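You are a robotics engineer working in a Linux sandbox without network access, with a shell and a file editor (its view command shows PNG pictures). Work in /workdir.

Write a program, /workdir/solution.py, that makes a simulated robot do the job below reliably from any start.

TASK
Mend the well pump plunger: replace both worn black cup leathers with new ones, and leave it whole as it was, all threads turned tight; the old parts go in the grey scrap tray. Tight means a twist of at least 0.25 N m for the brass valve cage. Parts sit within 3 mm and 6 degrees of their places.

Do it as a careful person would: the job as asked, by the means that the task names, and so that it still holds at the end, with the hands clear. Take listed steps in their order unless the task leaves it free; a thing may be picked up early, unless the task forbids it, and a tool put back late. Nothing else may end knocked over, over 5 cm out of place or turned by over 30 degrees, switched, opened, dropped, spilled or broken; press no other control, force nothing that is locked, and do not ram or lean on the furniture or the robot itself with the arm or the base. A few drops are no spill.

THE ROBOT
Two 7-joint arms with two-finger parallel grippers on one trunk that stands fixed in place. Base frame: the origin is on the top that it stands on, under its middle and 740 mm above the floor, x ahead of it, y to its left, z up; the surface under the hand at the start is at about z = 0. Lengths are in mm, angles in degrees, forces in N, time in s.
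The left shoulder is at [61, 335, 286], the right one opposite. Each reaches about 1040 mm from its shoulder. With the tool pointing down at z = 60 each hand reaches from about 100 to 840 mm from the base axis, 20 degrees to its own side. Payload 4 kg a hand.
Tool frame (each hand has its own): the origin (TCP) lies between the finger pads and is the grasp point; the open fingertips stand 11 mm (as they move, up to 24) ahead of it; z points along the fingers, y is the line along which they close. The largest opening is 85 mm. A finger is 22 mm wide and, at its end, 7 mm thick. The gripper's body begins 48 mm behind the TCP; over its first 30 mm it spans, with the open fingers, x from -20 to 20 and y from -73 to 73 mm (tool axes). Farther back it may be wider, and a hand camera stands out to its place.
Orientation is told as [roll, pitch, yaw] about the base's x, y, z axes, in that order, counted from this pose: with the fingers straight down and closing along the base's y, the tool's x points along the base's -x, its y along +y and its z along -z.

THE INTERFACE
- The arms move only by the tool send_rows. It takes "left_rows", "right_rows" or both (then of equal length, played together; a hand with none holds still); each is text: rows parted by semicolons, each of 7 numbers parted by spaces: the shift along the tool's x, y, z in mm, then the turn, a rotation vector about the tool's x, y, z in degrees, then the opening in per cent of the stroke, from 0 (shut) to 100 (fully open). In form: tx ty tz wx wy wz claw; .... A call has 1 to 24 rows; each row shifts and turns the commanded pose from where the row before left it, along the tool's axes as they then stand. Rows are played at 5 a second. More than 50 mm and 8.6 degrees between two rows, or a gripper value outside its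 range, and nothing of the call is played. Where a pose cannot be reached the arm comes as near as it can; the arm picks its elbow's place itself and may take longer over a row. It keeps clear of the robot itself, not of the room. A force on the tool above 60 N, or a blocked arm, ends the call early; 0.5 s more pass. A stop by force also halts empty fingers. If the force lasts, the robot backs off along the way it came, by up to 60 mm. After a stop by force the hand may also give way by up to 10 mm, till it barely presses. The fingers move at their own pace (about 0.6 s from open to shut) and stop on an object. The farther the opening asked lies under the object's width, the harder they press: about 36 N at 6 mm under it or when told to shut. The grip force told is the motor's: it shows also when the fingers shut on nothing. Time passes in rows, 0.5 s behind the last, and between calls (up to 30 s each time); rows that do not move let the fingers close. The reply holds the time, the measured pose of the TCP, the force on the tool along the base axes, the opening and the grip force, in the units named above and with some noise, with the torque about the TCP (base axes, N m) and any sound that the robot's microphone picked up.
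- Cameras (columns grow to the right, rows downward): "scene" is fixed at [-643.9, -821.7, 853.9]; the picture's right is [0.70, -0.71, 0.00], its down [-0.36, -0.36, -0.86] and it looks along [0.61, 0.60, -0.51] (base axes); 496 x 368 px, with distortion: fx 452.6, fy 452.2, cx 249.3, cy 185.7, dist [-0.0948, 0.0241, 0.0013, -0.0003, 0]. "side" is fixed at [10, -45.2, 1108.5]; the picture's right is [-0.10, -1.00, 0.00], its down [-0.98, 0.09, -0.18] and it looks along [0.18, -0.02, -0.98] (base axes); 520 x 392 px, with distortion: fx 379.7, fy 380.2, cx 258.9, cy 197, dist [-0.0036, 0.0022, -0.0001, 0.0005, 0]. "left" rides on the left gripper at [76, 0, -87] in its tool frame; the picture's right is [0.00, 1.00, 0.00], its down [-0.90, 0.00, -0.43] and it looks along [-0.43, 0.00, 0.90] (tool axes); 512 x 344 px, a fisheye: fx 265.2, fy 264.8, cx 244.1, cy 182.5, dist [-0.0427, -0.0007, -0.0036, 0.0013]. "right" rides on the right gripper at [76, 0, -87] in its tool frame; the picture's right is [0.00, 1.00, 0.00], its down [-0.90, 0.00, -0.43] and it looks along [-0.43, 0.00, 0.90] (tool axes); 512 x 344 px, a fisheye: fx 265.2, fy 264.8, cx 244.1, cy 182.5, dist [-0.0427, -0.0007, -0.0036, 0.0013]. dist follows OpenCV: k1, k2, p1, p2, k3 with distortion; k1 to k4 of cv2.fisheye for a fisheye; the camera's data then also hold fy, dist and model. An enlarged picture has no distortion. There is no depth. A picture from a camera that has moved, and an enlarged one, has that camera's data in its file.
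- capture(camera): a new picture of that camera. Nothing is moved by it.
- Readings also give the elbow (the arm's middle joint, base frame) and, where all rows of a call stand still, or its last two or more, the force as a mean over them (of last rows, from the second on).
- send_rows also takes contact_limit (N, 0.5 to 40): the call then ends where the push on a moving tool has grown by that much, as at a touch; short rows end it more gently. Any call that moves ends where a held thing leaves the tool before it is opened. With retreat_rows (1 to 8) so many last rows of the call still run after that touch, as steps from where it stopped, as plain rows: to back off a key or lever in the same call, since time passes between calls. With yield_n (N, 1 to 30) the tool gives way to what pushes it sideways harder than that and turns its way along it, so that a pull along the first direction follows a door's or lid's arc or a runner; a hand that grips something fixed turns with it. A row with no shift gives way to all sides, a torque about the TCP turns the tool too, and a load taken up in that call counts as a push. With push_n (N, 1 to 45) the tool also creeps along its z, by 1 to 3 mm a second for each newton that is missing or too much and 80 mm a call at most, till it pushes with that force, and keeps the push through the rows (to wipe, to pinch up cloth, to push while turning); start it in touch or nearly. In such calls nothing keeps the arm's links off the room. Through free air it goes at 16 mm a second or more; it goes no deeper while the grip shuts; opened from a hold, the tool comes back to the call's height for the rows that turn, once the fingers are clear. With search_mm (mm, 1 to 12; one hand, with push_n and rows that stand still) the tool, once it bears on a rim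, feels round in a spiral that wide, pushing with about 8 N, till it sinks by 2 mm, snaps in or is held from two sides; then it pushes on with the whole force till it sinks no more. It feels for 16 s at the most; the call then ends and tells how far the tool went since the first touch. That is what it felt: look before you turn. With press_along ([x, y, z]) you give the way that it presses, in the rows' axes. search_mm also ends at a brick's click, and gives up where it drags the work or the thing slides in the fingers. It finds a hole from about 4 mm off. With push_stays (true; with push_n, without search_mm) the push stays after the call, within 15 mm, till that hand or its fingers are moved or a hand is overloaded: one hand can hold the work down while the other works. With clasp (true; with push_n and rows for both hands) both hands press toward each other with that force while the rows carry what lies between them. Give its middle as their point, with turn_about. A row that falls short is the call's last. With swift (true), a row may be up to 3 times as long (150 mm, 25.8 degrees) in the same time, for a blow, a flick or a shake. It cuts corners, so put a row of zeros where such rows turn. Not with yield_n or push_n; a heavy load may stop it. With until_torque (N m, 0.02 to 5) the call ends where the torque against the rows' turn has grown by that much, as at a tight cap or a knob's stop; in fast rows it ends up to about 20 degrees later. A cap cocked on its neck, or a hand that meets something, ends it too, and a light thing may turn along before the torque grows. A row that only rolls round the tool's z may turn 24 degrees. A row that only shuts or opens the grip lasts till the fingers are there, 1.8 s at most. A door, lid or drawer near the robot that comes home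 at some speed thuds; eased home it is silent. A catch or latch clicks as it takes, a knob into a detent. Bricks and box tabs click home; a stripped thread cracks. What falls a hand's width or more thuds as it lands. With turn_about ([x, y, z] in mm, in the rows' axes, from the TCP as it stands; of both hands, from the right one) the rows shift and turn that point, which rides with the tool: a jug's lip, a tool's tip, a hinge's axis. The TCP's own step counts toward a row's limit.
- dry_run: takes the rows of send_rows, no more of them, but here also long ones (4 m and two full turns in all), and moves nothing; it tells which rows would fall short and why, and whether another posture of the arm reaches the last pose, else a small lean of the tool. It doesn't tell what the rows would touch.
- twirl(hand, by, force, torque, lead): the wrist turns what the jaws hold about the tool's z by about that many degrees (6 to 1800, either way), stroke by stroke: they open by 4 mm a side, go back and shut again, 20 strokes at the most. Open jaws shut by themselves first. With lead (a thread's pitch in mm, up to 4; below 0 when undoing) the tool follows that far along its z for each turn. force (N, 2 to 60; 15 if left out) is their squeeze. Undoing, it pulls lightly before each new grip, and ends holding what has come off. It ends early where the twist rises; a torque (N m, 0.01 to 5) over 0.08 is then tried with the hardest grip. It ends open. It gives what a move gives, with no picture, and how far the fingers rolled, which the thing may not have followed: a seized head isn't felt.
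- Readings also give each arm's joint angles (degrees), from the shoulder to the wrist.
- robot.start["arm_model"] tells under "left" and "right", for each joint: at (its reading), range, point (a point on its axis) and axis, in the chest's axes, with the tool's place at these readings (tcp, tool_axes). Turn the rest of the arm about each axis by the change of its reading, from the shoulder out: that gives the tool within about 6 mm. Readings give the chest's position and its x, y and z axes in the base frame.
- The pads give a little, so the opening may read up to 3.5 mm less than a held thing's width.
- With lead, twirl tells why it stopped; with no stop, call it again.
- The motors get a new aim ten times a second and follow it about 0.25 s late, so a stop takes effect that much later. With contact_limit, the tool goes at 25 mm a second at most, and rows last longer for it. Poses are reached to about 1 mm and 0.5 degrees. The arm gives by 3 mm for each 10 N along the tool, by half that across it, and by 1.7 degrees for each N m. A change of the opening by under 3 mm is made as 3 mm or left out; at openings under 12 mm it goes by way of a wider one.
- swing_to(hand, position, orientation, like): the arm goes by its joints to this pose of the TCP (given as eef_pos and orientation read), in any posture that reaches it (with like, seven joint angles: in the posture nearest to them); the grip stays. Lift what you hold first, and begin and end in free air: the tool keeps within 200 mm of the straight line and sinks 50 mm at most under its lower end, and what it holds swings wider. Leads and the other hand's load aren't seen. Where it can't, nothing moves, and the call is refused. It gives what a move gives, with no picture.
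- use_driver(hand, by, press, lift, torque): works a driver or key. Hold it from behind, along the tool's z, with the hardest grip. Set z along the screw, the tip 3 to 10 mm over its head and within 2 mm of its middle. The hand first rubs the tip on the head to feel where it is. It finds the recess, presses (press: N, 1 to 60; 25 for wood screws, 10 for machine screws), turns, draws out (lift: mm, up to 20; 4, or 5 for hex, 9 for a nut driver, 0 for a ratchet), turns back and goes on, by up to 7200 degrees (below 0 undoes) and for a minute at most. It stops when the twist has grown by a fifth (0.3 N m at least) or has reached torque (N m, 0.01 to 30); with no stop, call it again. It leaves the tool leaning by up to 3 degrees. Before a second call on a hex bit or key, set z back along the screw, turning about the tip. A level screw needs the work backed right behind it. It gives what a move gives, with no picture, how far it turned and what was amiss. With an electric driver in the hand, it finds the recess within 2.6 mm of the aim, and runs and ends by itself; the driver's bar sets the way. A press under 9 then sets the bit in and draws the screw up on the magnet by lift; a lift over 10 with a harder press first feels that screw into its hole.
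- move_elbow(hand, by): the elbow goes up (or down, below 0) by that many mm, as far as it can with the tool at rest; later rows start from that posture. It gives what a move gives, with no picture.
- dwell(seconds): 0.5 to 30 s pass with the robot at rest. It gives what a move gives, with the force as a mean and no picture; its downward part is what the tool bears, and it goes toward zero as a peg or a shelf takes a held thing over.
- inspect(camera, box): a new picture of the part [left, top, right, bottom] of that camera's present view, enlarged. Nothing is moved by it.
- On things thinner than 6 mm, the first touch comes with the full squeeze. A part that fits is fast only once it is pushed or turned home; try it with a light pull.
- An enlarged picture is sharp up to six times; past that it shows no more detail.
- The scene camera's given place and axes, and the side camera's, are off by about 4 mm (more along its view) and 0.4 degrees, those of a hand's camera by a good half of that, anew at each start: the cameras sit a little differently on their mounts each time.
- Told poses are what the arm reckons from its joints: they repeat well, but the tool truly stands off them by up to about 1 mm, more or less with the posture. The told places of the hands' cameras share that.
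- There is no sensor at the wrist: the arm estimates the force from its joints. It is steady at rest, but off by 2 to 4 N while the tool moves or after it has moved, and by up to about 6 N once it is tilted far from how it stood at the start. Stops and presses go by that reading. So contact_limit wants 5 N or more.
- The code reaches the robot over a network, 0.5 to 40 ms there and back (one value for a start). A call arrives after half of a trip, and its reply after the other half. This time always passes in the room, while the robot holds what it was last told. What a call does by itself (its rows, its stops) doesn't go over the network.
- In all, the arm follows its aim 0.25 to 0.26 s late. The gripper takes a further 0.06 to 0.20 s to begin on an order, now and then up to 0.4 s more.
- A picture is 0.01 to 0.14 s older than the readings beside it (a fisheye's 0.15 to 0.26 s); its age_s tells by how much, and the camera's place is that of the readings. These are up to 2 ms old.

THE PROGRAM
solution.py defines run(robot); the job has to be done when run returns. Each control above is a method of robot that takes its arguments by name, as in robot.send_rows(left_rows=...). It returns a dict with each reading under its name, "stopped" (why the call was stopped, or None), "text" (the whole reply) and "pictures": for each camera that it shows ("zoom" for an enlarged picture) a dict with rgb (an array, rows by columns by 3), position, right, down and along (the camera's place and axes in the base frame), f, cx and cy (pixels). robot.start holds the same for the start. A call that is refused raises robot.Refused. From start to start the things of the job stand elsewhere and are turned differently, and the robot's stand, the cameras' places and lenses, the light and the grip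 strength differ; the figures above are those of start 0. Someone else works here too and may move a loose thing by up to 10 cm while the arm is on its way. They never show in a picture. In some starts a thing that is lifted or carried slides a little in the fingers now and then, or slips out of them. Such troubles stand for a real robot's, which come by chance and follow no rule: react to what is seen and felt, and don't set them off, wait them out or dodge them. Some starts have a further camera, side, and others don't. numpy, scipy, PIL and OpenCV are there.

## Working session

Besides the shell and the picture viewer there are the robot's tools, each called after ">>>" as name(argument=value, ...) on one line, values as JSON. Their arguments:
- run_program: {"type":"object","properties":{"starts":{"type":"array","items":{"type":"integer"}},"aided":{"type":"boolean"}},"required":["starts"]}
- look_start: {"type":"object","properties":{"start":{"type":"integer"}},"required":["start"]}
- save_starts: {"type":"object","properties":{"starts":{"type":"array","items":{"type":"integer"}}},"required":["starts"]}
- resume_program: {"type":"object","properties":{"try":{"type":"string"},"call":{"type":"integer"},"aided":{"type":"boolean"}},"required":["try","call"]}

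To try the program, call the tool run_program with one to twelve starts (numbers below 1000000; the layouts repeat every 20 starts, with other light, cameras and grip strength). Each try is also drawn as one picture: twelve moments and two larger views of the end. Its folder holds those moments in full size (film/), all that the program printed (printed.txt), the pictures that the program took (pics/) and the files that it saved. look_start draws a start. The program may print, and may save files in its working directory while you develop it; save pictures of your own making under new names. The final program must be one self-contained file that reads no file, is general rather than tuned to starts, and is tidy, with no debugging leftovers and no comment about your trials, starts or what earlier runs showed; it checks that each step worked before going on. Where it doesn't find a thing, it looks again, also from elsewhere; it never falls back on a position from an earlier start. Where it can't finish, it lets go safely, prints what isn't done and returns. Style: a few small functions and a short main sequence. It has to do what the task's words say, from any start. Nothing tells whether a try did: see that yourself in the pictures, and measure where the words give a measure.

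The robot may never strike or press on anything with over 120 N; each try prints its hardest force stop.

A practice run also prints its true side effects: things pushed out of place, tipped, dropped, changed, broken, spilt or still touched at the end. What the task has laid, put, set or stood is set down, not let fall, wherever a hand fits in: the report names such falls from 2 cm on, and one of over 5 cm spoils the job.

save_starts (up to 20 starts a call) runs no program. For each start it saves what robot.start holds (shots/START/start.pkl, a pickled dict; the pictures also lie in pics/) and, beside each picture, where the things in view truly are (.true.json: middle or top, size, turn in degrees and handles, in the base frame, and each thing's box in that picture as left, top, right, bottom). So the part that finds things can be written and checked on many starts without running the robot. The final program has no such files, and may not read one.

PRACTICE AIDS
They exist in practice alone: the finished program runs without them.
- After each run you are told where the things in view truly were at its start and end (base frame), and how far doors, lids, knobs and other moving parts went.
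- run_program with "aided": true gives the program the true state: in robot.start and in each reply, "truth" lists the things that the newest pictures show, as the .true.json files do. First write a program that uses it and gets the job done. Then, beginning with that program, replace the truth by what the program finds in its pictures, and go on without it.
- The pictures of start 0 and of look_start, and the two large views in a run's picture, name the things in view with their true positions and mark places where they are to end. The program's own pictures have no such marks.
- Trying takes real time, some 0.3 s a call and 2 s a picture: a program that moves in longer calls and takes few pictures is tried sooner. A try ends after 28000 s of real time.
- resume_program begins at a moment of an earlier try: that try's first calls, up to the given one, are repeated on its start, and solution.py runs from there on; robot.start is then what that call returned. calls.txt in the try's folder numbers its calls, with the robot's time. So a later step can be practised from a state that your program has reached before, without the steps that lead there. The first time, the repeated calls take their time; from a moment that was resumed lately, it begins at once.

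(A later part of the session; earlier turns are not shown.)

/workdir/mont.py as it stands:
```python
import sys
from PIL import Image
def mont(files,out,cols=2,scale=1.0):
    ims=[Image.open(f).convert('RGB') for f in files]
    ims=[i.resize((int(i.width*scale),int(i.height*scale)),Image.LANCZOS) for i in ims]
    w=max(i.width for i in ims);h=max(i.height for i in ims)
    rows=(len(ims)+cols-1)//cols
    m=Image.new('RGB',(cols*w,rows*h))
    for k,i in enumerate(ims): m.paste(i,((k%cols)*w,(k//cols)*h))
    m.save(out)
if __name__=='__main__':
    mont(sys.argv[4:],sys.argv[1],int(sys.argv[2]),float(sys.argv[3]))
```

```bash
cd /workdir && ls runs/009_start9 runs/009_start9/pics; grep -n "MOVED\|LOST\|MISSED\|seat error\|stopped\|force" runs/009_start*/printed.txt | cut -c1-420 | head -80
```

```text
runs/009_start9:
calls.txt
film
film.png
pics
printed.txt
solution.py

runs/009_start9/pics:
000_left.json
000_left.png
000_right.json
000_right.png
000_scene.json
000_scene.png
000_side.json
000_side.png
009_right.json
009_right.png
013_zoom.json
013_zoom.png
017_zoom.json
017_zoom.png
020_zoom.json
020_zoom.png
027_left.json
027_left.png
030_zoom.json
030_zoom.png
034_zoom.json
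034_zoom.png
037_zoom.json
037_zoom.png
099_zoom.json
099_zoom.png
106_zoom.json
106_zoom.png
110_zoom.json
110_zoom.png
120_left.json
120_left.png
128_left.json
128_left.png
131_zoom.json
131_zoom.png
142_zoom.json
142_zoom.png
149_zoom.json
149_zoom.png
153_zoom.json
153_zoom.png
163_left.json
163_left.png
171_left.json
171_left.png
180_right.json
180_right.png
183_zoom.json
183_zoom.png
194_zoom.json
194_zoom.png
200_zoom.json
200_zoom.png
209_left.json
209_left.png
212_zoom.json
212_zoom.png
224_zoom.json
224_zoom.png
229_zoom.json
229_zoom.png
236_left.json
236_left.png
239_zoom.json
239_zoom.png
runs/009_start0/printed.txt:95:l setdown  t=142.0 p=[339.5, -90.1, 65.2] o=[0.0, 0.0, 90.1] F=[-1.2, 0.0, -1.4] M=[0.12, -0.21, 0.04] w=26.0 g=31.8 q=[80, 47, 40, 94, -37, 53, 64] ["stopped in row 6 (left hand): the force on the tool changed by as much as was asked; the commanded pose now lies on the row's line, as far along as th"]
runs/009_start0/printed.txt:117:l setdown  t=161.8 p=[218.6, -313.2, 27.4] o=[-0.3, 0.0, 0.0] F=[-1.3, -0.3, -0.5] M=[-0.07, -0.16, 0.08] w=50.8 g=30.0 q=[83, 64, 19, 52, -19, 66, 113] ["stopped in row 7 (left hand): the force on the tool changed by as much as was asked; the commanded pose now lies on the row's line, as far along as th"]
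runs/009_start0/printed.txt:138:l setdown  t=181.5 p=[99.2, -135.0, 37.1] o=[0.4, 0.1, 60.3] F=[-0.6, -0.2, -2.2] M=[0.02, -0.05, 0.01] w=40.7 g=30.5 q=[103, 44, 28, 103, -30, 41, 62] ["stopped in row 7 (left hand): the force on the tool changed by as much as was asked; the commanded pose now lies on the row's line, as far along as th"]
runs/009_start0/printed.txt:160:l setdown  t=201.3 p=[220.3, -252.2, 49.1] o=[0.2, 0.0, 0.2] F=[-1.3, 2.1, 1.8] M=[-0.03, -0.05, 0.01] w=50.8 g=35.7 q=[82, 55, 16, 69, -15, 58, 115] ["stopped in row 3 (left hand): the force on the tool changed by as much as was asked; the commanded pose now lies on the row's line, as far along as th"]
runs/009_start0/printed.txt:188:r insert   t=238.2 p=[208.7, -44.9, 72.8] o=[-0.3, -15.2, -74.8] F=[-0.1, -0.7, 0.9] M=[0.07, 0.02, 0.12] w=50.8 g=35.1 q=[68, 32, -4, 117, 15, 45, 23] ["stopped in row 18 (right hand): the force on the tool changed by as much as was asked; the commanded pose now lies on the row's line, as far along as "]
runs/009_start0/printed.txt:190:   seat error 0.0
runs/009_start0/printed.txt:214:l insert   t=272.3 p=[210.2, -48.9, 89.7] o=[0.1, -0.2, 71.6] F=[-0.4, 0.7, -2.0] M=[0.0, -0.03, 0.08] w=40.7 g=31.7 q=[70, 31, 3, 111, -3, 38, 43] ["stopped in row 17 (left hand): the force on the tool changed by as much as was asked; the commanded pose now lies on the row's line, as far along as t"]
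runs/009_start0/printed.txt:216:   seat error 0.2
runs/009_start0/printed.txt:240:l insert   t=301.4 p=[210.5, -48.7, 99.4] o=[0.1, 0.0, 71.7] F=[0.8, 0.6, 0.1] M=[-0.02, 0.18, 0.09] w=49.9 g=34.3 q=[71, 30, 4, 111, -3, 40, 43] ["stopped in row 11 (left hand): the force on the tool changed by as much as was asked; the commanded pose now lies on the row's line, as far along as t"]
runs/009_start0/printed.txt:242:   seat error 0.5
runs/009_start0/printed.txt:267:l insert   t=325.6 p=[210.3, -49.5, 153.8] o=[-0.3, 0.0, 71.5] F=[0.6, 0.4, -2.7] M=[-0.18, -0.04, 0.05] w=26.0 g=31.1 q=[71, 24, 3, 107, -1, 49, 42] ["stopped in row 8 (left hand): the force on the tool changed by as much as was asked; the commanded pose now lies on the row's line, as far along as th"]
runs/009_start0/printed.txt:269:   seat error 0.8
runs/009_start0/printed.txt:334:l screw    t=422.5 p=[210.4, -50.1, 150.3] o=[-0.2, 0.3, -179.9] F=[0.4, 0.6, -0.9] M=[-0.15, 0.14, -0.13] w=26.4 g=30.4 q=[101, 29, 46, 108, -26, 53, -43] ['stopped in row 2 (left hand): the torque grew by the amount asked; the commanded pose is now the measured one']
runs/009_start16/printed.txt:99:l setdown  t=158.1 p=[199.4, -20.7, 68.6] o=[-0.1, -0.1, 75.3] F=[0.1, -1.5, 0.8] M=[0.19, -0.33, 0.19] w=26.0 g=31.0 q=[93, 34, 35, 119, -32, 36, 68] ["stopped in row 4 (left hand): the force on the tool changed by as much as was asked; the commanded pose now lies on the row's line, as far along as th"]
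runs/009_start7/printed.txt:99:l setdown  t=153.2 p=[339.6, 9.9, 65.1] o=[0.0, -0.1, 90.1] F=[-0.5, 0.0, -1.9] M=[0.02, -0.17, -0.11] w=25.9 g=27.6 q=[77, 40, 42, 110, -38, 44, 77] ["stopped in row 6 (left hand): the force on the tool changed by as much as was asked; the commanded pose now lies on the row's line, as far along as th"]
runs/009_start7/printed.txt:121:l setdown  t=173.1 p=[219.7, -212.7, 27.3] o=[-0.1, -0.2, -0.4] F=[1.4, 0.2, 1.0] M=[-0.12, 0.17, -0.07] w=50.8 g=25.5 q=[84, 53, 19, 80, -20, 50, 121] ["stopped in row 7 (left hand): the force on the tool changed by as much as was asked; the commanded pose now lies on the row's line, as far along as th"]
runs/009_start7/printed.txt:142:l setdown  t=193.9 p=[399.5, 100.8, 36.8] o=[0.2, -0.1, 105.1] F=[0.4, 0.7, 0.1] M=[-0.16, 0.04, 0.05] w=40.8 g=25.9 q=[60, 42, 39, 114, -43, 39, 81] ["stopped in row 6 (left hand): the force on the tool changed by as much as was asked; the commanded pose now lies on the row's line, as far along as th"]
runs/009_start7/printed.txt:164:l setdown  t=213.9 p=[220.0, -152.5, 48.8] o=[0.7, 0.0, 0.1] F=[0.7, 1.4, 3.1] M=[-0.07, 0.18, -0.06] w=50.8 g=30.1 q=[82, 45, 17, 92, -16, 46, 122] ["stopped in row 2 (left hand): the force on the tool changed by as much as was asked; the commanded pose now lies on the row's line, as far along as th"]
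runs/009_start7/printed.txt:190:l insert   t=246.6 p=[210.5, 50.5, 71.6] o=[-0.3, 0.1, 78.2] F=[0.3, -0.1, 1.8] M=[0.02, 0.08, -0.01] w=50.8 g=25.4 q=[83, 27, 28, 130, -27, 28, 68] ["stopped in row 18 (left hand): the force on the tool changed by as much as was asked; the commanded pose now lies on the row's line, as far along as t"]
runs/009_start7/printed.txt:192:   seat error -0.0
runs/009_start7/printed.txt:216:l insert   t=274.4 p=[210.3, 49.3, 89.4] o=[0.1, 0.0, 77.9] F=[1.0, -0.6, -0.9] M=[0.1, 0.05, 0.09] w=40.8 g=25.0 q=[86, 25, 32, 128, -25, 32, 67] ["stopped in row 17 (left hand): the force on the tool changed by as much as was asked; the commanded pose now lies on the row's line, as far along as t"]
runs/009_start7/printed.txt:218:   seat error 0.3
runs/009_start7/printed.txt:236:LOST new
runs/009_start7/printed.txt:263:r insert   t=331.1 p=[210.9, 39.0, 100.4] o=[-0.5, 30.0, -90.3] F=[-0.2, 1.7, 2.6] M=[-0.4, -0.24, -0.17] w=49.1 g=23.8 q=[19, 34, -48, 138, -43, -11, 79] ["stopped in row 11 (right hand): the force on the tool changed by as much as was asked; the commanded pose now lies on the row's line, as far along as "]
runs/009_start7/printed.txt:265:   seat error -0.2
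runs/009_start7/printed.txt:291:l insert   t=362.0 p=[209.8, 49.2, 154.3] o=[-0.4, 0.1, 78.1] F=[0.4, 0.6, -0.9] M=[-0.16, 0.13, 0.0] w=25.9 g=24.9 q=[55, 14, -8, 123, 3, 43, 36] ["stopped in row 8 (left hand): the force on the tool changed by as much as was asked; the commanded pose now lies on the row's line, as far along as th"]
runs/009_start7/printed.txt:293:   seat error 1.1
runs/009_start7/printed.txt:358:l screw    t=456.0 p=[210.0, 50.1, 150.1] o=[-0.2, 0.3, -170.2] F=[1.4, -1.9, -0.7] M=[0.28, 0.15, -0.08] w=25.9 g=28.5 q=[92, 16, 38, 124, -14, 44, -55] ['stopped in row 2 (left hand): the torque grew by the amount asked; the commanded pose is now the measured one']
runs/009_start9/printed.txt:96:l setdown  t=140.4 p=[339.7, 10.6, 65.8] o=[0.0, -0.3, 90.0] F=[0.8, -0.3, 0.8] M=[-0.04, 0.01, -0.01] w=26.1 g=27.1 q=[77, 41, 42, 110, -38, 44, 77] ["stopped in row 5 (left hand): the force on the tool changed by as much as was asked; the commanded pose now lies on the row's line, as far along as th"]
runs/009_start9/printed.txt:119:l setdown  t=160.4 p=[219.8, -211.3, 27.1] o=[-0.4, 0.0, -0.1] F=[0.5, -0.7, 2.7] M=[0.26, 0.07, -0.14] w=50.7 g=27.8 q=[84, 52, 19, 81, -20, 49, 122] ["stopped in row 7 (left hand): the force on the tool changed by as much as was asked; the commanded pose now lies on the row's line, as far along as th"]
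runs/009_start9/printed.txt:140:l setdown  t=180.8 p=[325.9, 128.8, 37.0] o=[0.1, 0.3, 104.9] F=[1.3, -0.3, 1.6] M=[0.01, 0.12, -0.01] w=41.0 g=29.1 q=[64, 36, 37, 129, -47, 29, 86] ["stopped in row 6 (left hand): the force on the tool changed by as much as was asked; the commanded pose now lies on the row's line, as far along as th"]
runs/009_start9/printed.txt:160:l go       t=200.1 p=[219.0, -152.1, 49.1] o=[0.5, 0.2, 0.1] F=[1.3, -1.0, 4.3] M=[0.48, -0.08, 0.0] w=49.9 g=30.4 q=[83, 45, 19, 93, -18, 46, 124] ['stops so far: 1, the hardest at 60 N', 'stopped in row 1 (left hand): the force on the tool passed its limit at 60 N (the readings are from after the stop); the commanded pose is now the mea']
runs/009_start9/printed.txt:161:l setdown  t=201.3 p=[219.0, -152.0, 49.0] o=[0.8, 0.3, 0.1] F=[0.3, -1.1, 2.7] M=[0.36, -0.16, -0.06] w=49.9 g=30.4 q=[83, 45, 19, 92, -18, 46, 123] ['stops so far: 1, the hardest at 60 N', "stopped in row 3 (left hand): the force on the tool changed by as much as was asked; the commanded pose now lies on the row's line, as far along as th"]
runs/009_start9/printed.txt:190:   seat error -0.2
runs/009_start9/printed.txt:217:l insert   t=269.4 p=[210.3, 50.5, 89.1] o=[0.0, 0.0, 78.1] F=[1.0, -1.8, 2.5] M=[0.19, 0.03, 0.09] w=41.0 g=28.2 q=[54, 24, -10, 128, 8, 29, 32] ['stops so far: 1, the hardest at 60 N', "stopped in row 17 (left hand): the force on the tool changed by as much as was asked; the commanded pose now lies on the row's line, as far along as t"]
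runs/009_start9/printed.txt:219:   seat error 0.5
runs/009_start9/printed.txt:237:l go       t=290.6 p=[200.3, 75.7, 139.2] o=[0.1, -30.0, 69.0] F=[0.2, -0.6, -0.6] M=[0.15, -0.2, -0.01] w=42.1 g=0.0 q=[67, 31, -15, 110, 23, 69, 15] ['heard: thud', 'stops so far: 1, the hardest at 60 N', 'stopped in row 11 (left hand): the held thing left the tool; the commanded pose is now the measured one']
```

```bash
cd /workdir && sed -n 220,266p runs/009_start7/printed.txt | cut -c1-330; echo ......; sed -n 220,245p runs/009_start9/printed.txt | cut -c1-330; echo; grep -h TRUTH runs/009_start0/printed.txt | cut -c1-250
```

```text
l go       t=276.5 p=[209.6, 50.1, 170.1] o=[0.1, 0.2, 77.9] F=[0.8, 0.5, -0.7] M=[-0.13, 0.13, -0.06] w=55.1 g=0.0 q=[93, 14, 38, 122, -12, 47, 54] 
l zoom     t=277.6 p=[209.9, 49.9, 169.8] o=[0.1, 0.0, 77.9] F=[1.0, 0.4, -0.7] M=[-0.1, 0.14, -0.05] w=55.1 g=0.0 q=[93, 14, 38, 122, -12, 47, 54] 
plan left 105 -30 21.0 -5
l go       t=279.9 p=[209.6, 49.7, 199.5] o=[0.1, 0.1, 77.9] F=[1.7, 0.8, -0.2] M=[-0.11, 0.26, 0.09] w=65.1 g=0.1 q=[95, 10, 39, 119, -8, 53, 50] 
l go       t=281.9 p=[69.0, 208.6, 199.8] o=[-0.2, -30.1, 104.8] F=[2.5, -2.3, 2.0] M=[0.16, 0.08, 0.14] w=65.1 g=0.0 q=[115, 10, 40, 130, -6, 73, 5] 
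   dry every row is in reach
l view     t=282.9 p=[69.5, 208.2, 199.7] o=[0.0, -30.2, 104.7] F=[2.5, -2.5, 1.9] M=[0.19, 0.09, 0.15] w=65.1 g=0.0 q=[114, 10, 40, 130, -6, 73, 6] 
l go       t=284.3 p=[70.1, 208.7, 89.2] o=[-0.1, -30.4, 104.8] F=[2.1, -0.8, 1.8] M=[-0.02, 0.12, 0.16] w=65.1 g=0.2 q=[105, 30, 34, 138, -18, 49, 21] 
l zoom     t=285.3 p=[69.8, 208.3, 89.6] o=[0.0, -30.1, 104.7] F=[1.7, -0.9, 1.4] M=[0.03, 0.1, 0.07] w=65.1 g=0.0 q=[105, 30, 34, 138, -18, 49, 21] 
l go       t=286.3 p=[69.9, 208.6, 49.3] o=[-0.1, -30.4, 104.7] F=[2.3, -0.3, 1.7] M=[-0.01, 0.1, 0.09] w=65.1 g=0.1 q=[101, 38, 29, 139, -24, 41, 26] 
l settle   t=287.1 p=[69.4, 208.0, 49.6] o=[0.2, -29.5, 105.2] F=[2.6, -0.9, 1.4] M=[0.1, 0.17, -0.03] w=65.1 g=0.1 q=[100, 37, 29, 140, -25, 40, 27] 
l settle   t=287.8 p=[70.1, 207.0, 49.6] o=[0.0, -30.2, 105.2] F=[2.3, -0.5, 1.3] M=[-0.05, 0.09, 0.17] w=65.1 g=0.1 q=[101, 38, 29, 139, -25, 41, 26] 
l go       t=289.3 p=[69.7, 207.2, 24.8] o=[0.0, -30.2, 105.3] F=[1.7, -1.6, 2.2] M=[0.06, 0.04, 0.01] w=65.1 g=0.1 q=[98, 42, 25, 139, -28, 36, 29] 
l grip     t=290.8 p=[69.7, 207.1, 24.8] o=[0.0, -30.2, 104.7] F=[1.7, -1.4, 2.3] M=[0.12, 0.02, 0.04] w=48.3 g=24.2 q=[98, 42, 25, 139, -28, 36, 29] 
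l lift     t=292.5 p=[69.8, 208.1, 140.9] o=[-0.1, -30.2, 104.7] F=[1.7, -0.8, -0.4] M=[0.13, 0.02, 0.04] w=48.3 g=24.1 q=[110, 20, 39, 135, -11, 60, 14] 
      TRUTH new tan cup leather [([210.0, 49.0, 57.0], -14.0, 0), ([67.0, 218.0, 125.0], 104.0, 0)]
LOST new
l grip     t=293.6 p=[69.9, 208.0, 141.0] o=[0.0, -30.2, 104.7] F=[1.8, -0.7, -0.3] M=[0.08, 0.02, 0.04] w=84.8 g=0.0 q=[110, 20, 39, 135, -11, 60, 14] ['heard: thud']
l go       t=295.0 p=[69.7, 207.3, 250.4] o=[-0.1, -30.0, 104.8] F=[1.3, -0.9, 0.1] M=[0.06, -0.03, -0.03] w=84.8 g=0.0 q=[115, 3, 38, 124, -3, 83, -1] 
l view     t=296.0 p=[69.7, 207.4, 250.5] o=[-0.2, -30.2, 104.9] F=[1.2, -0.9, 0.0] M=[0.03, -0.02, -0.02] w=84.8 g=0.0 q=[115, 3, 38, 124, -3, 84, -1] 
      TRUTH new tan cup leather [([210.0, 49.0, 57.0], -14.0, 0), ([83.0, 207.0, 9.0], 102.0, 0)]
plan right 315 30 25.2 63
l go       t=300.7 p=[69.1, 207.1, 330.2] o=[-0.2, -29.8, 104.9] F=[1.6, -1.7, 0.9] M=[0.21, 0.03, 0.1] w=84.8 g=0.2 q=[116, -4, 34, 114, -1, 100, -8] 
l swing    t=307.4 p=[300.3, 400.1, 499.7] o=[0.2, -0.1, 136.4] F=[1.3, -1.5, -0.7] M=[0.16, 0.19, -0.03] w=84.8 g=0.1 q=[-12, -6, 4, 77, 0, 110, 60] 
r swing    t=311.1 p=[90.1, 199.2, 330.0] o=[-0.2, 29.7, -45.1] F=[2.5, -0.1, 0.2] M=[-0.16, 0.13, -0.11] w=85.3 g=0.1 q=[56, 21, -23, 85, -20, 60, 66] 
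r go       t=312.4 p=[90.2, 199.3, 200.5] o=[-0.1, 30.1, -45.0] F=[-1.0, 0.6, 0.6] M=[-0.14, -0.41, -0.25] w=65.1 g=0.1 q=[55, 30, -24, 100, -22, 40, 76] 
   dry every row is in reach
r view     t=313.5 p=[90.2, 199.0, 200.5] o=[-0.1, 30.0, -45.0] F=[-1.2, 0.2, 0.6] M=[-0.08, -0.41, -0.22] w=65.1 g=0.1 q=[55, 30, -24, 100, -22, 40, 76] 
r go       t=314.9 p=[90.6, 200.0, 90.0] o=[-0.1, 30.1, -45.0] F=[0.1, 0.4, 1.0] M=[-0.25, -0.21, -0.11] w=65.1 g=0.0 q=[53, 42, -27, 106, -22, 23, 83] 
r zoom     t=315.9 p=[90.3, 200.0, 89.7] o=[-0.1, 30.0, -45.0] F=[-0.2, 0.4, 1.1] M=[-0.24, -0.24, -0.12] w=65.1 g=0.0 q=[53, 42, -27, 106, -22, 23, 83] 
r go       t=316.9 p=[90.4, 199.7, 50.0] o=[-0.1, 30.1, -45.0] F=[-0.3, 0.0, 1.8] M=[-0.1, -0.39, -0.23] w=65.1 g=0.1 q=[53, 48, -28, 106, -22, 17, 85] 
r settle   t=317.6 p=[89.9, 199.1, 50.1] o=[-0.1, 30.0, -45.0] F=[-0.5, -0.1, 1.8] M=[-0.1, -0.42, -0.25] w=65.1 g=0.0 q=[53, 48, -28, 107, -22, 17, 85] 
r settle   t=318.4 p=[90.7, 200.2, 49.1] o=[-0.1, 30.0, -45.0] F=[-0.7, -0.7, 1.6] M=[-0.03, -0.35, -0.21] w=65.1 g=0.0 q=[53, 48, -28, 106, -22, 17, 85] 
r go       t=319.9 p=[91.0, 200.5, 23.5] o=[-0.1, 30.0, -45.0] F=[-1.2, 0.7, 2.4] M=[-0.33, -0.39, -0.03] w=65.1 g=0.0 q=[52, 51, -29, 106, -21, 14, 86] 
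r grip     t=321.5 p=[91.3, 200.3, 24.6] o=[0.3, 30.0, -44.9] F=[-0.8, 1.5, 2.0] M=[-0.34, -0.35, 0.0] w=49.1 g=24.5 q=[52, 51, -29, 107, -21, 14, 86] 
r lift     t=323.3 p=[90.2, 200.5, 140.7] o=[0.3, 30.0, -44.9] F=[0.0, 0.4, -1.2] M=[-0.31, -0.29, -0.14] w=49.1 g=24.1 q=[55, 36, -25, 104, -24, 30, 81] 
      TRUTH new tan cup leather [([210.0, 49.0, 57.0], -14.0, 0), ([83.0, 207.0, 125.0], 102.0, 0)]
r go       t=325.6 p=[211.2, 39.1, 138.4] o=[0.3, 30.1, -90.0] F=[-2.0, 2.7, 0.9] M=[-0.53, -0.44, -0.24] w=49.1 g=24.1 q=[22, 23, -41, 136, -44, 1, 76] 
      TRUTH new tan cup leather [([210.0, 49.0, 57.0], -14.0, 0), ([211.0, 49.0, 123.0], 57.0, 0)]
r settle   t=326.3 p=[210.7, 39.4, 138.4] o=[0.4, 30.0, -89.9] F=[-1.8, 2.4, 0.8] M=[-0.51, -0.4, -0.26] w=49.1 g=24.0 q=[22, 22, -41, 136, -44, 1, 76] 
r settle   t=327.1 p=[211.0, 39.5, 138.4] o=[-0.5, 30.1, -90.3] F=[-1.2, 3.2, 0.2] M=[-0.49, -0.32, -0.22] w=49.1 g=24.0 q=[22, 23, -41, 136, -44, 2, 76] 
r zoom     t=328.1 p=[210.8, 39.4, 138.3] o=[-0.5, 30.0, -90.3] F=[-1.2, 3.2, 0.2] M=[-0.48, -0.31, -0.22] w=49.1 g=24.3 q=[22, 23, -41, 136, -44, 2, 76] 
      TRUTH new tan cup leather [([210.0, 49.0, 57.0], -14.0, 0), ([210.0, 50.0, 123.0], 57.0, 1)]
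r insert   t=331.1 p=[210.9, 39.0, 100.4] o=[-0.5, 30.0, -90.3] F=[-0.2, 1.7, 2.6] M=[-0.4, -0.24, -0.17] w=49.1 g=23.8 q=[19, 34, -48, 138, -43, -11, 79] ["stopped in row 11 (right hand): the force on the tool changed by as much as was asked; the commanded pose now lies on the row's line, as far along as "]
      TRUTH new tan cup leather [([210.0, 49.0, 57.0], -14.0, 0), ([210.0, 49.0, 85.0], 57.0, 1)]
   seat error -0.2
r grip     t=332.3 p=[210.9, 38.9, 100.3] o=[-0.5, 30.0, -90.3] F=[0.2, 1.8, 1.2] M=[-0.42, -0.24, -0.18] w=65.1 g=0.0 q=[19, 34, -48, 138, -43, -11, 79] 
......
l grip     t=270.4 p=[210.4, 50.5, 89.1] o=[0.0, 0.0, 78.1] F=[0.5, -1.7, 3.6] M=[0.16, 0.05, 0.03] w=55.4 g=0.1 q=[54, 24, -10, 128, 8, 29, 32] ['stops so far: 1, the hardest at 60 N']
l go       t=271.6 p=[210.0, 50.1, 170.2] o=[-0.1, 0.0, 78.1] F=[1.0, 0.2, 0.4] M=[0.01, 0.14, -0.13] w=55.4 g=0.0 q=[50, 13, -14, 121, 4, 46, 36] ['stops so far: 1, the hardest at 60 N']
l zoom     t=272.7 p=[210.0, 50.3, 169.8] o=[0.0, 0.0, 78.1] F=[1.0, 0.1, 0.5] M=[0.02, 0.14, -0.13] w=55.4 g=0.0 q=[50, 13, -14, 121, 4, 46, 36] ['stops so far: 1, the hardest at 60 N']
plan left 135 -30 29.0 18
l go       t=275.0 p=[210.0, 49.9, 199.9] o=[0.0, 0.0, 78.1] F=[1.3, -0.7, -2.4] M=[0.07, 0.06, -0.16] w=65.1 g=0.1 q=[49, 10, -14, 118, 3, 52, 37] ['stops so far: 1, the hardest at 60 N']
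l go       t=277.3 p=[188.5, 317.2, 199.6] o=[0.1, -30.2, 135.2] F=[-0.2, -2.4, 1.5] M=[0.46, -0.25, 0.0] w=65.1 g=0.2 q=[31, 8, 5, 130, 9, 71, 13] ['stops so far: 1, the hardest at 60 N']
   dry every row is in reach
l view     t=278.3 p=[188.7, 316.8, 199.4] o=[-0.1, -30.2, 135.0] F=[-0.3, -2.4, 1.5] M=[0.46, -0.26, -0.01] w=65.1 g=0.1 q=[31, 8, 4, 130, 9, 71, 13] ['stops so far: 1, the hardest at 60 N']
l go       t=279.7 p=[189.0, 317.0, 88.8] o=[-0.1, -30.1, 135.2] F=[-0.1, -4.0, 1.5] M=[0.57, -0.22, -0.08] w=65.1 g=0.0 q=[32, 27, 7, 139, 10, 43, 11] ['stops so far: 1, the hardest at 60 N']
l zoom     t=280.7 p=[189.0, 316.8, 89.3] o=[-0.1, -29.9, 135.2] F=[-0.1, -3.9, 1.4] M=[0.53, -0.24, -0.04] w=65.1 g=0.1 q=[32, 27, 7, 139, 10, 43, 11] ['stops so far: 1, the hardest at 60 N']
l go       t=281.7 p=[188.6, 317.1, 48.7] o=[-0.1, -30.1, 135.2] F=[-0.4, -2.2, 1.1] M=[0.27, -0.18, -0.12] w=65.1 g=0.1 q=[32, 35, 7, 140, 10, 34, 9] ['stops so far: 1, the hardest at 60 N']
l settle   t=282.4 p=[189.0, 316.2, 49.9] o=[-0.1, -29.9, 135.2] F=[-0.4, -2.5, 1.4] M=[0.4, -0.22, -0.18] w=65.1 g=0.2 q=[32, 35, 7, 140, 10, 34, 9] ['stops so far: 1, the hardest at 60 N']
l settle   t=283.1 p=[188.9, 316.2, 49.8] o=[-0.1, -29.9, 134.6] F=[0.0, -2.6, 1.4] M=[0.33, -0.06, -0.22] w=65.1 g=0.1 q=[33, 35, 7, 140, 10, 34, 9] ['stops so far: 1, the hardest at 60 N']
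l go       t=284.7 p=[188.2, 316.6, 24.4] o=[-0.1, -30.0, 134.7] F=[-0.6, -2.5, 2.2] M=[0.24, -0.15, -0.11] w=65.1 g=0.0 q=[33, 40, 7, 141, 11, 28, 8] ['stops so far: 1, the hardest at 60 N']
l grip     t=286.3 p=[188.1, 316.6, 24.4] o=[-0.1, -30.0, 134.7] F=[-0.6, -2.4, 2.3] M=[0.22, -0.16, -0.1] w=50.7 g=32.9 q=[33, 40, 7, 141, 11, 28, 8] ['stops so far: 1, the hardest at 60 N']
l lift     t=288.0 p=[187.9, 317.1, 140.7] o=[-0.1, -30.0, 134.7] F=[0.5, -2.2, -0.8] M=[0.43, -0.11, -0.16] w=50.7 g=33.3 q=[32, 17, 6, 136, 10, 56, 12] ['stops so far: 1, the hardest at 60 N']
      TRUTH new tan cup leather [([211.0, 51.0, 57.0], 73.0, 0), ([181.0, 324.0, 125.0], 49.0, 0)]
l go       t=290.6 p=[200.3, 75.7, 139.2] o=[0.1, -30.0, 69.0] F=[0.2, -0.6, -0.6] M=[0.15, -0.2, -0.01] w=42.1 g=0.0 q=[67, 31, -15, 110, 23, 69, 15] ['heard: thud', 'stops so far: 1, the hardest at 60 N', 'stopped in row 11 (left hand): the held thing left the tool; the commanded pose is now the measured one']

      TRUTH new tan cup leather [([100.0, 64.0, 9.0], -162.0, 0), ([396.0, 136.0, 9.0], 112.0, 0)]
      TRUTH bronze spacer [([210.0, -50.0, 64.0], -90.0, 0)]
      TRUTH brass valve cage [([210.0, -50.0, 109.0], -90.0, 0)]
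      TRUTH worn black cup leather [([210.0, -50.0, 57.0], -90.0, 0), ([210.0, -50.0, 84.0], -90.0, 0)]
      TRUTH pump plunger leaflet [([561.0, 25.0, 133.0], -95.0, 0)]
      TRUTH tallow crock [([600.0, -510.0, 36.0], -90.0, 0)]
      TRUTH grey scrap tray [([220.0, -300.0, 17.0], -90.0, 0)]
      TRUTH pump cylinder [([610.0, 400.0, 135.0], -90.0, 0)]
      TRUTH brass valve cage [([210.0, -50.0, 110.0], 90.0, 0)]
      TRUTH worn black cup leather [([210.0, -50.0, 57.0], -90.0, 0), ([210.0, -50.0, 85.0], -90.0, 0)]
      TRUTH brass valve cage [([210.0, -50.0, 111.0], -90.0, 0)]
      TRUTH brass valve cage [([210.0, -50.0, 112.0], 90.0, 0)]
      TRUTH brass valve cage [([210.0, -50.0, 113.0], -90.0, 0)]
      TRUTH brass valve cage [([210.0, -50.0, 114.0], -90.0, 0)]
      TRUTH brass valve cage [([210.0, -50.0, 115.0], 90.0, 0)]
      TRUTH brass valve cage [([210.0, -50.0, 116.0], -90.0, 0)]
      TRUTH brass valve cage [([210.0, -50.0, 117.0], 90.0, 0)]
      TRUTH brass valve cage [([209.0, -50.0, 118.0], -90.0, 0)]
      TRUTH brass valve cage [([208.0, -50.0, 142.0], -90.0, 0)]
      TRUTH brass valve cage [([339.0, -89.0, 142.0], 180.0, 0)]
      TRUTH brass valve cage [([340.0, -89.0, 71.0], 180.0, 0)]
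      TRUTH brass valve cage [([339.0, -89.0, 29.0], 180.0, 0)]
      TRUTH worn black cup leather [([210.0, -50.0, 57.0], -90.0, 0), ([209.0, -49.0, 125.0], -90.0, 1)]
      TRUTH worn black cup leather [([210.0, -50.0, 57.0], -90.0, 0), ([220.0, -313.0, 124.0], -161.0, 0)]
      TRUTH worn black cup leather [([210.0, -50.0, 57.0], -90.0, 0), ([219.0, -312.0, 125.0], -161.0, 0)]
      TRUTH worn black cup leather [([210.0, -50.0, 57.0], -90.0, 0), ([219.0, -313.0, 13.0], -161.0, 0)]
      TRUTH bronze spacer [([210.0, -50.0, 128.0], -90.0, 0)]
      TRUTH bronze spacer [([99.0, -135.0, 128.0], -101.0, 0)]
      TRUTH bronze spacer [([99.0, -135.0, 57.0], -101.0, 0)]
      TRUTH bronze spacer [([99.0, -135.0, 12.0], -101.0, 0)]
      TRUTH worn black cup leather [([209.0, -49.0, 124.0], -90.0, 0), ([219.0, -313.0, 13.0], -161.0, 0)]
      TRUTH worn black cup leather [([220.0, -252.0, 124.0], -161.0, 0), ([219.0, -313.0, 13.0], -161.0, 0)]
      TRUTH worn black cup leather [([220.0, -252.0, 125.0], -161.0, 0), ([219.0, -313.0, 13.0], -161.0, 0)]
      TRUTH worn black cup leather [([220.0, -248.0, 13.0], -161.0, 0), ([219.0, -310.0, 13.0], -161.0, 0)]
      TRUTH grey scrap tray [([221.0, -296.0, 17.0], -90.0, 0)]
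      TRUTH new tan cup leather [([100.0, 64.0, 125.0], -162.0, 0), ([396.0, 136.0, 9.0], 112.0, 0)]
      TRUTH new tan cup leather [([211.0, -50.0, 124.0], -132.0, 0), ([396.0, 136.0, 9.0], 112.0, 0)]
      TRUTH new tan cup leather [([210.0, -50.0, 122.0], -132.0, 1), ([396.0, 136.0, 9.0], 112.0, 0)]
      TRUTH new tan cup leather [([210.0, -50.0, 57.0], -132.0, 1), ([396.0, 136.0, 9.0], 112.0, 0)]
      TRUTH bronze spacer [([99.0, -135.0, 128.0], -101.0, 0)]
      TRUTH bronze spacer [([210.0, -50.0, 126.0], -90.0, 0)]
      TRUTH bronze spacer [([210.0, -50.0, 64.0], -90.0, 0)]
      TRUTH new tan cup leather [([210.0, -50.0, 57.0], -132.0, 0), ([395.0, 135.0, 125.0], 112.0, 1)]
      TRUTH new tan cup leather [([210.0, -50.0, 57.0], -132.0, 0), ([209.0, -50.0, 120.0], 79.0, 1)]
      TRUTH new tan cup leather [([210.0, -50.0, 57.0], -132.0, 0), ([210.0, -50.0, 122.0], 79.0, 1)]
      TRUTH new tan cup leather [([210.0, -50.0, 57.0], -132.0, 0), ([210.0, -50.0, 85.0], 79.0, 1)]
      TRUTH new tan cup leather [([210.0, -50.0, 57.0], -132.0, 0), ([211.0, -50.0, 85.0], 80.0, 0)]
      TRUTH brass valve cage [([339.0, -89.0, 144.0], 180.0, 1)]
      TRUTH brass valve cage [([211.0, -49.0, 142.0], 161.0, 1)]
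      TRUTH brass valve cage [([211.0, -50.0, 143.0], 161.0, 1)]
      TRUTH brass valve cage [([210.0, -50.0, 118.0], 161.0, 0)]
      TRUTH brass valve cage [([210.0, -50.0, 117.0], -18.0, 0)]
      TRUTH brass valve cage [([210.0, -50.0, 116.0], 161.0, 0)]
      TRUTH brass valve cage [([210.0, -50.0, 115.0], -19.0, 0)]
      TRUTH brass valve cage [([210.0, -50.0, 114.0], 162.0, 0)]
      TRUTH brass valve cage [([210.0, -50.0, 113.0], -19.0, 0)]
      TRUTH brass valve cage [([210.0, -50.0, 112.0], -19.0, 0)]
      TRUTH brass valve cage [([210.0, -50.0, 111.0], 161.0, 0)]
      TRUTH brass valve cage [([210.0, -50.0, 110.0], -18.0, 0)]
      TRUTH new tan cup leather [([210.0, -50.0, 56.0], -132.0, 0), ([211.0, -50.0, 84.0], 80.0, 0)]
      TRUTH brass valve cage [([210.0, -50.0, 109.0], 162.0, 0)]
```

```bash
cd /workdir && python3 mont.py pics/a.png 4 0.75 $(ls runs/009_start9/pics/*.png | sed -n 5,20p); python3 mont.py pics/b.png 4 0.75 $(ls runs/009_start9/pics/*.png | sed -n 21,40p)
```

```text
(no output)
```

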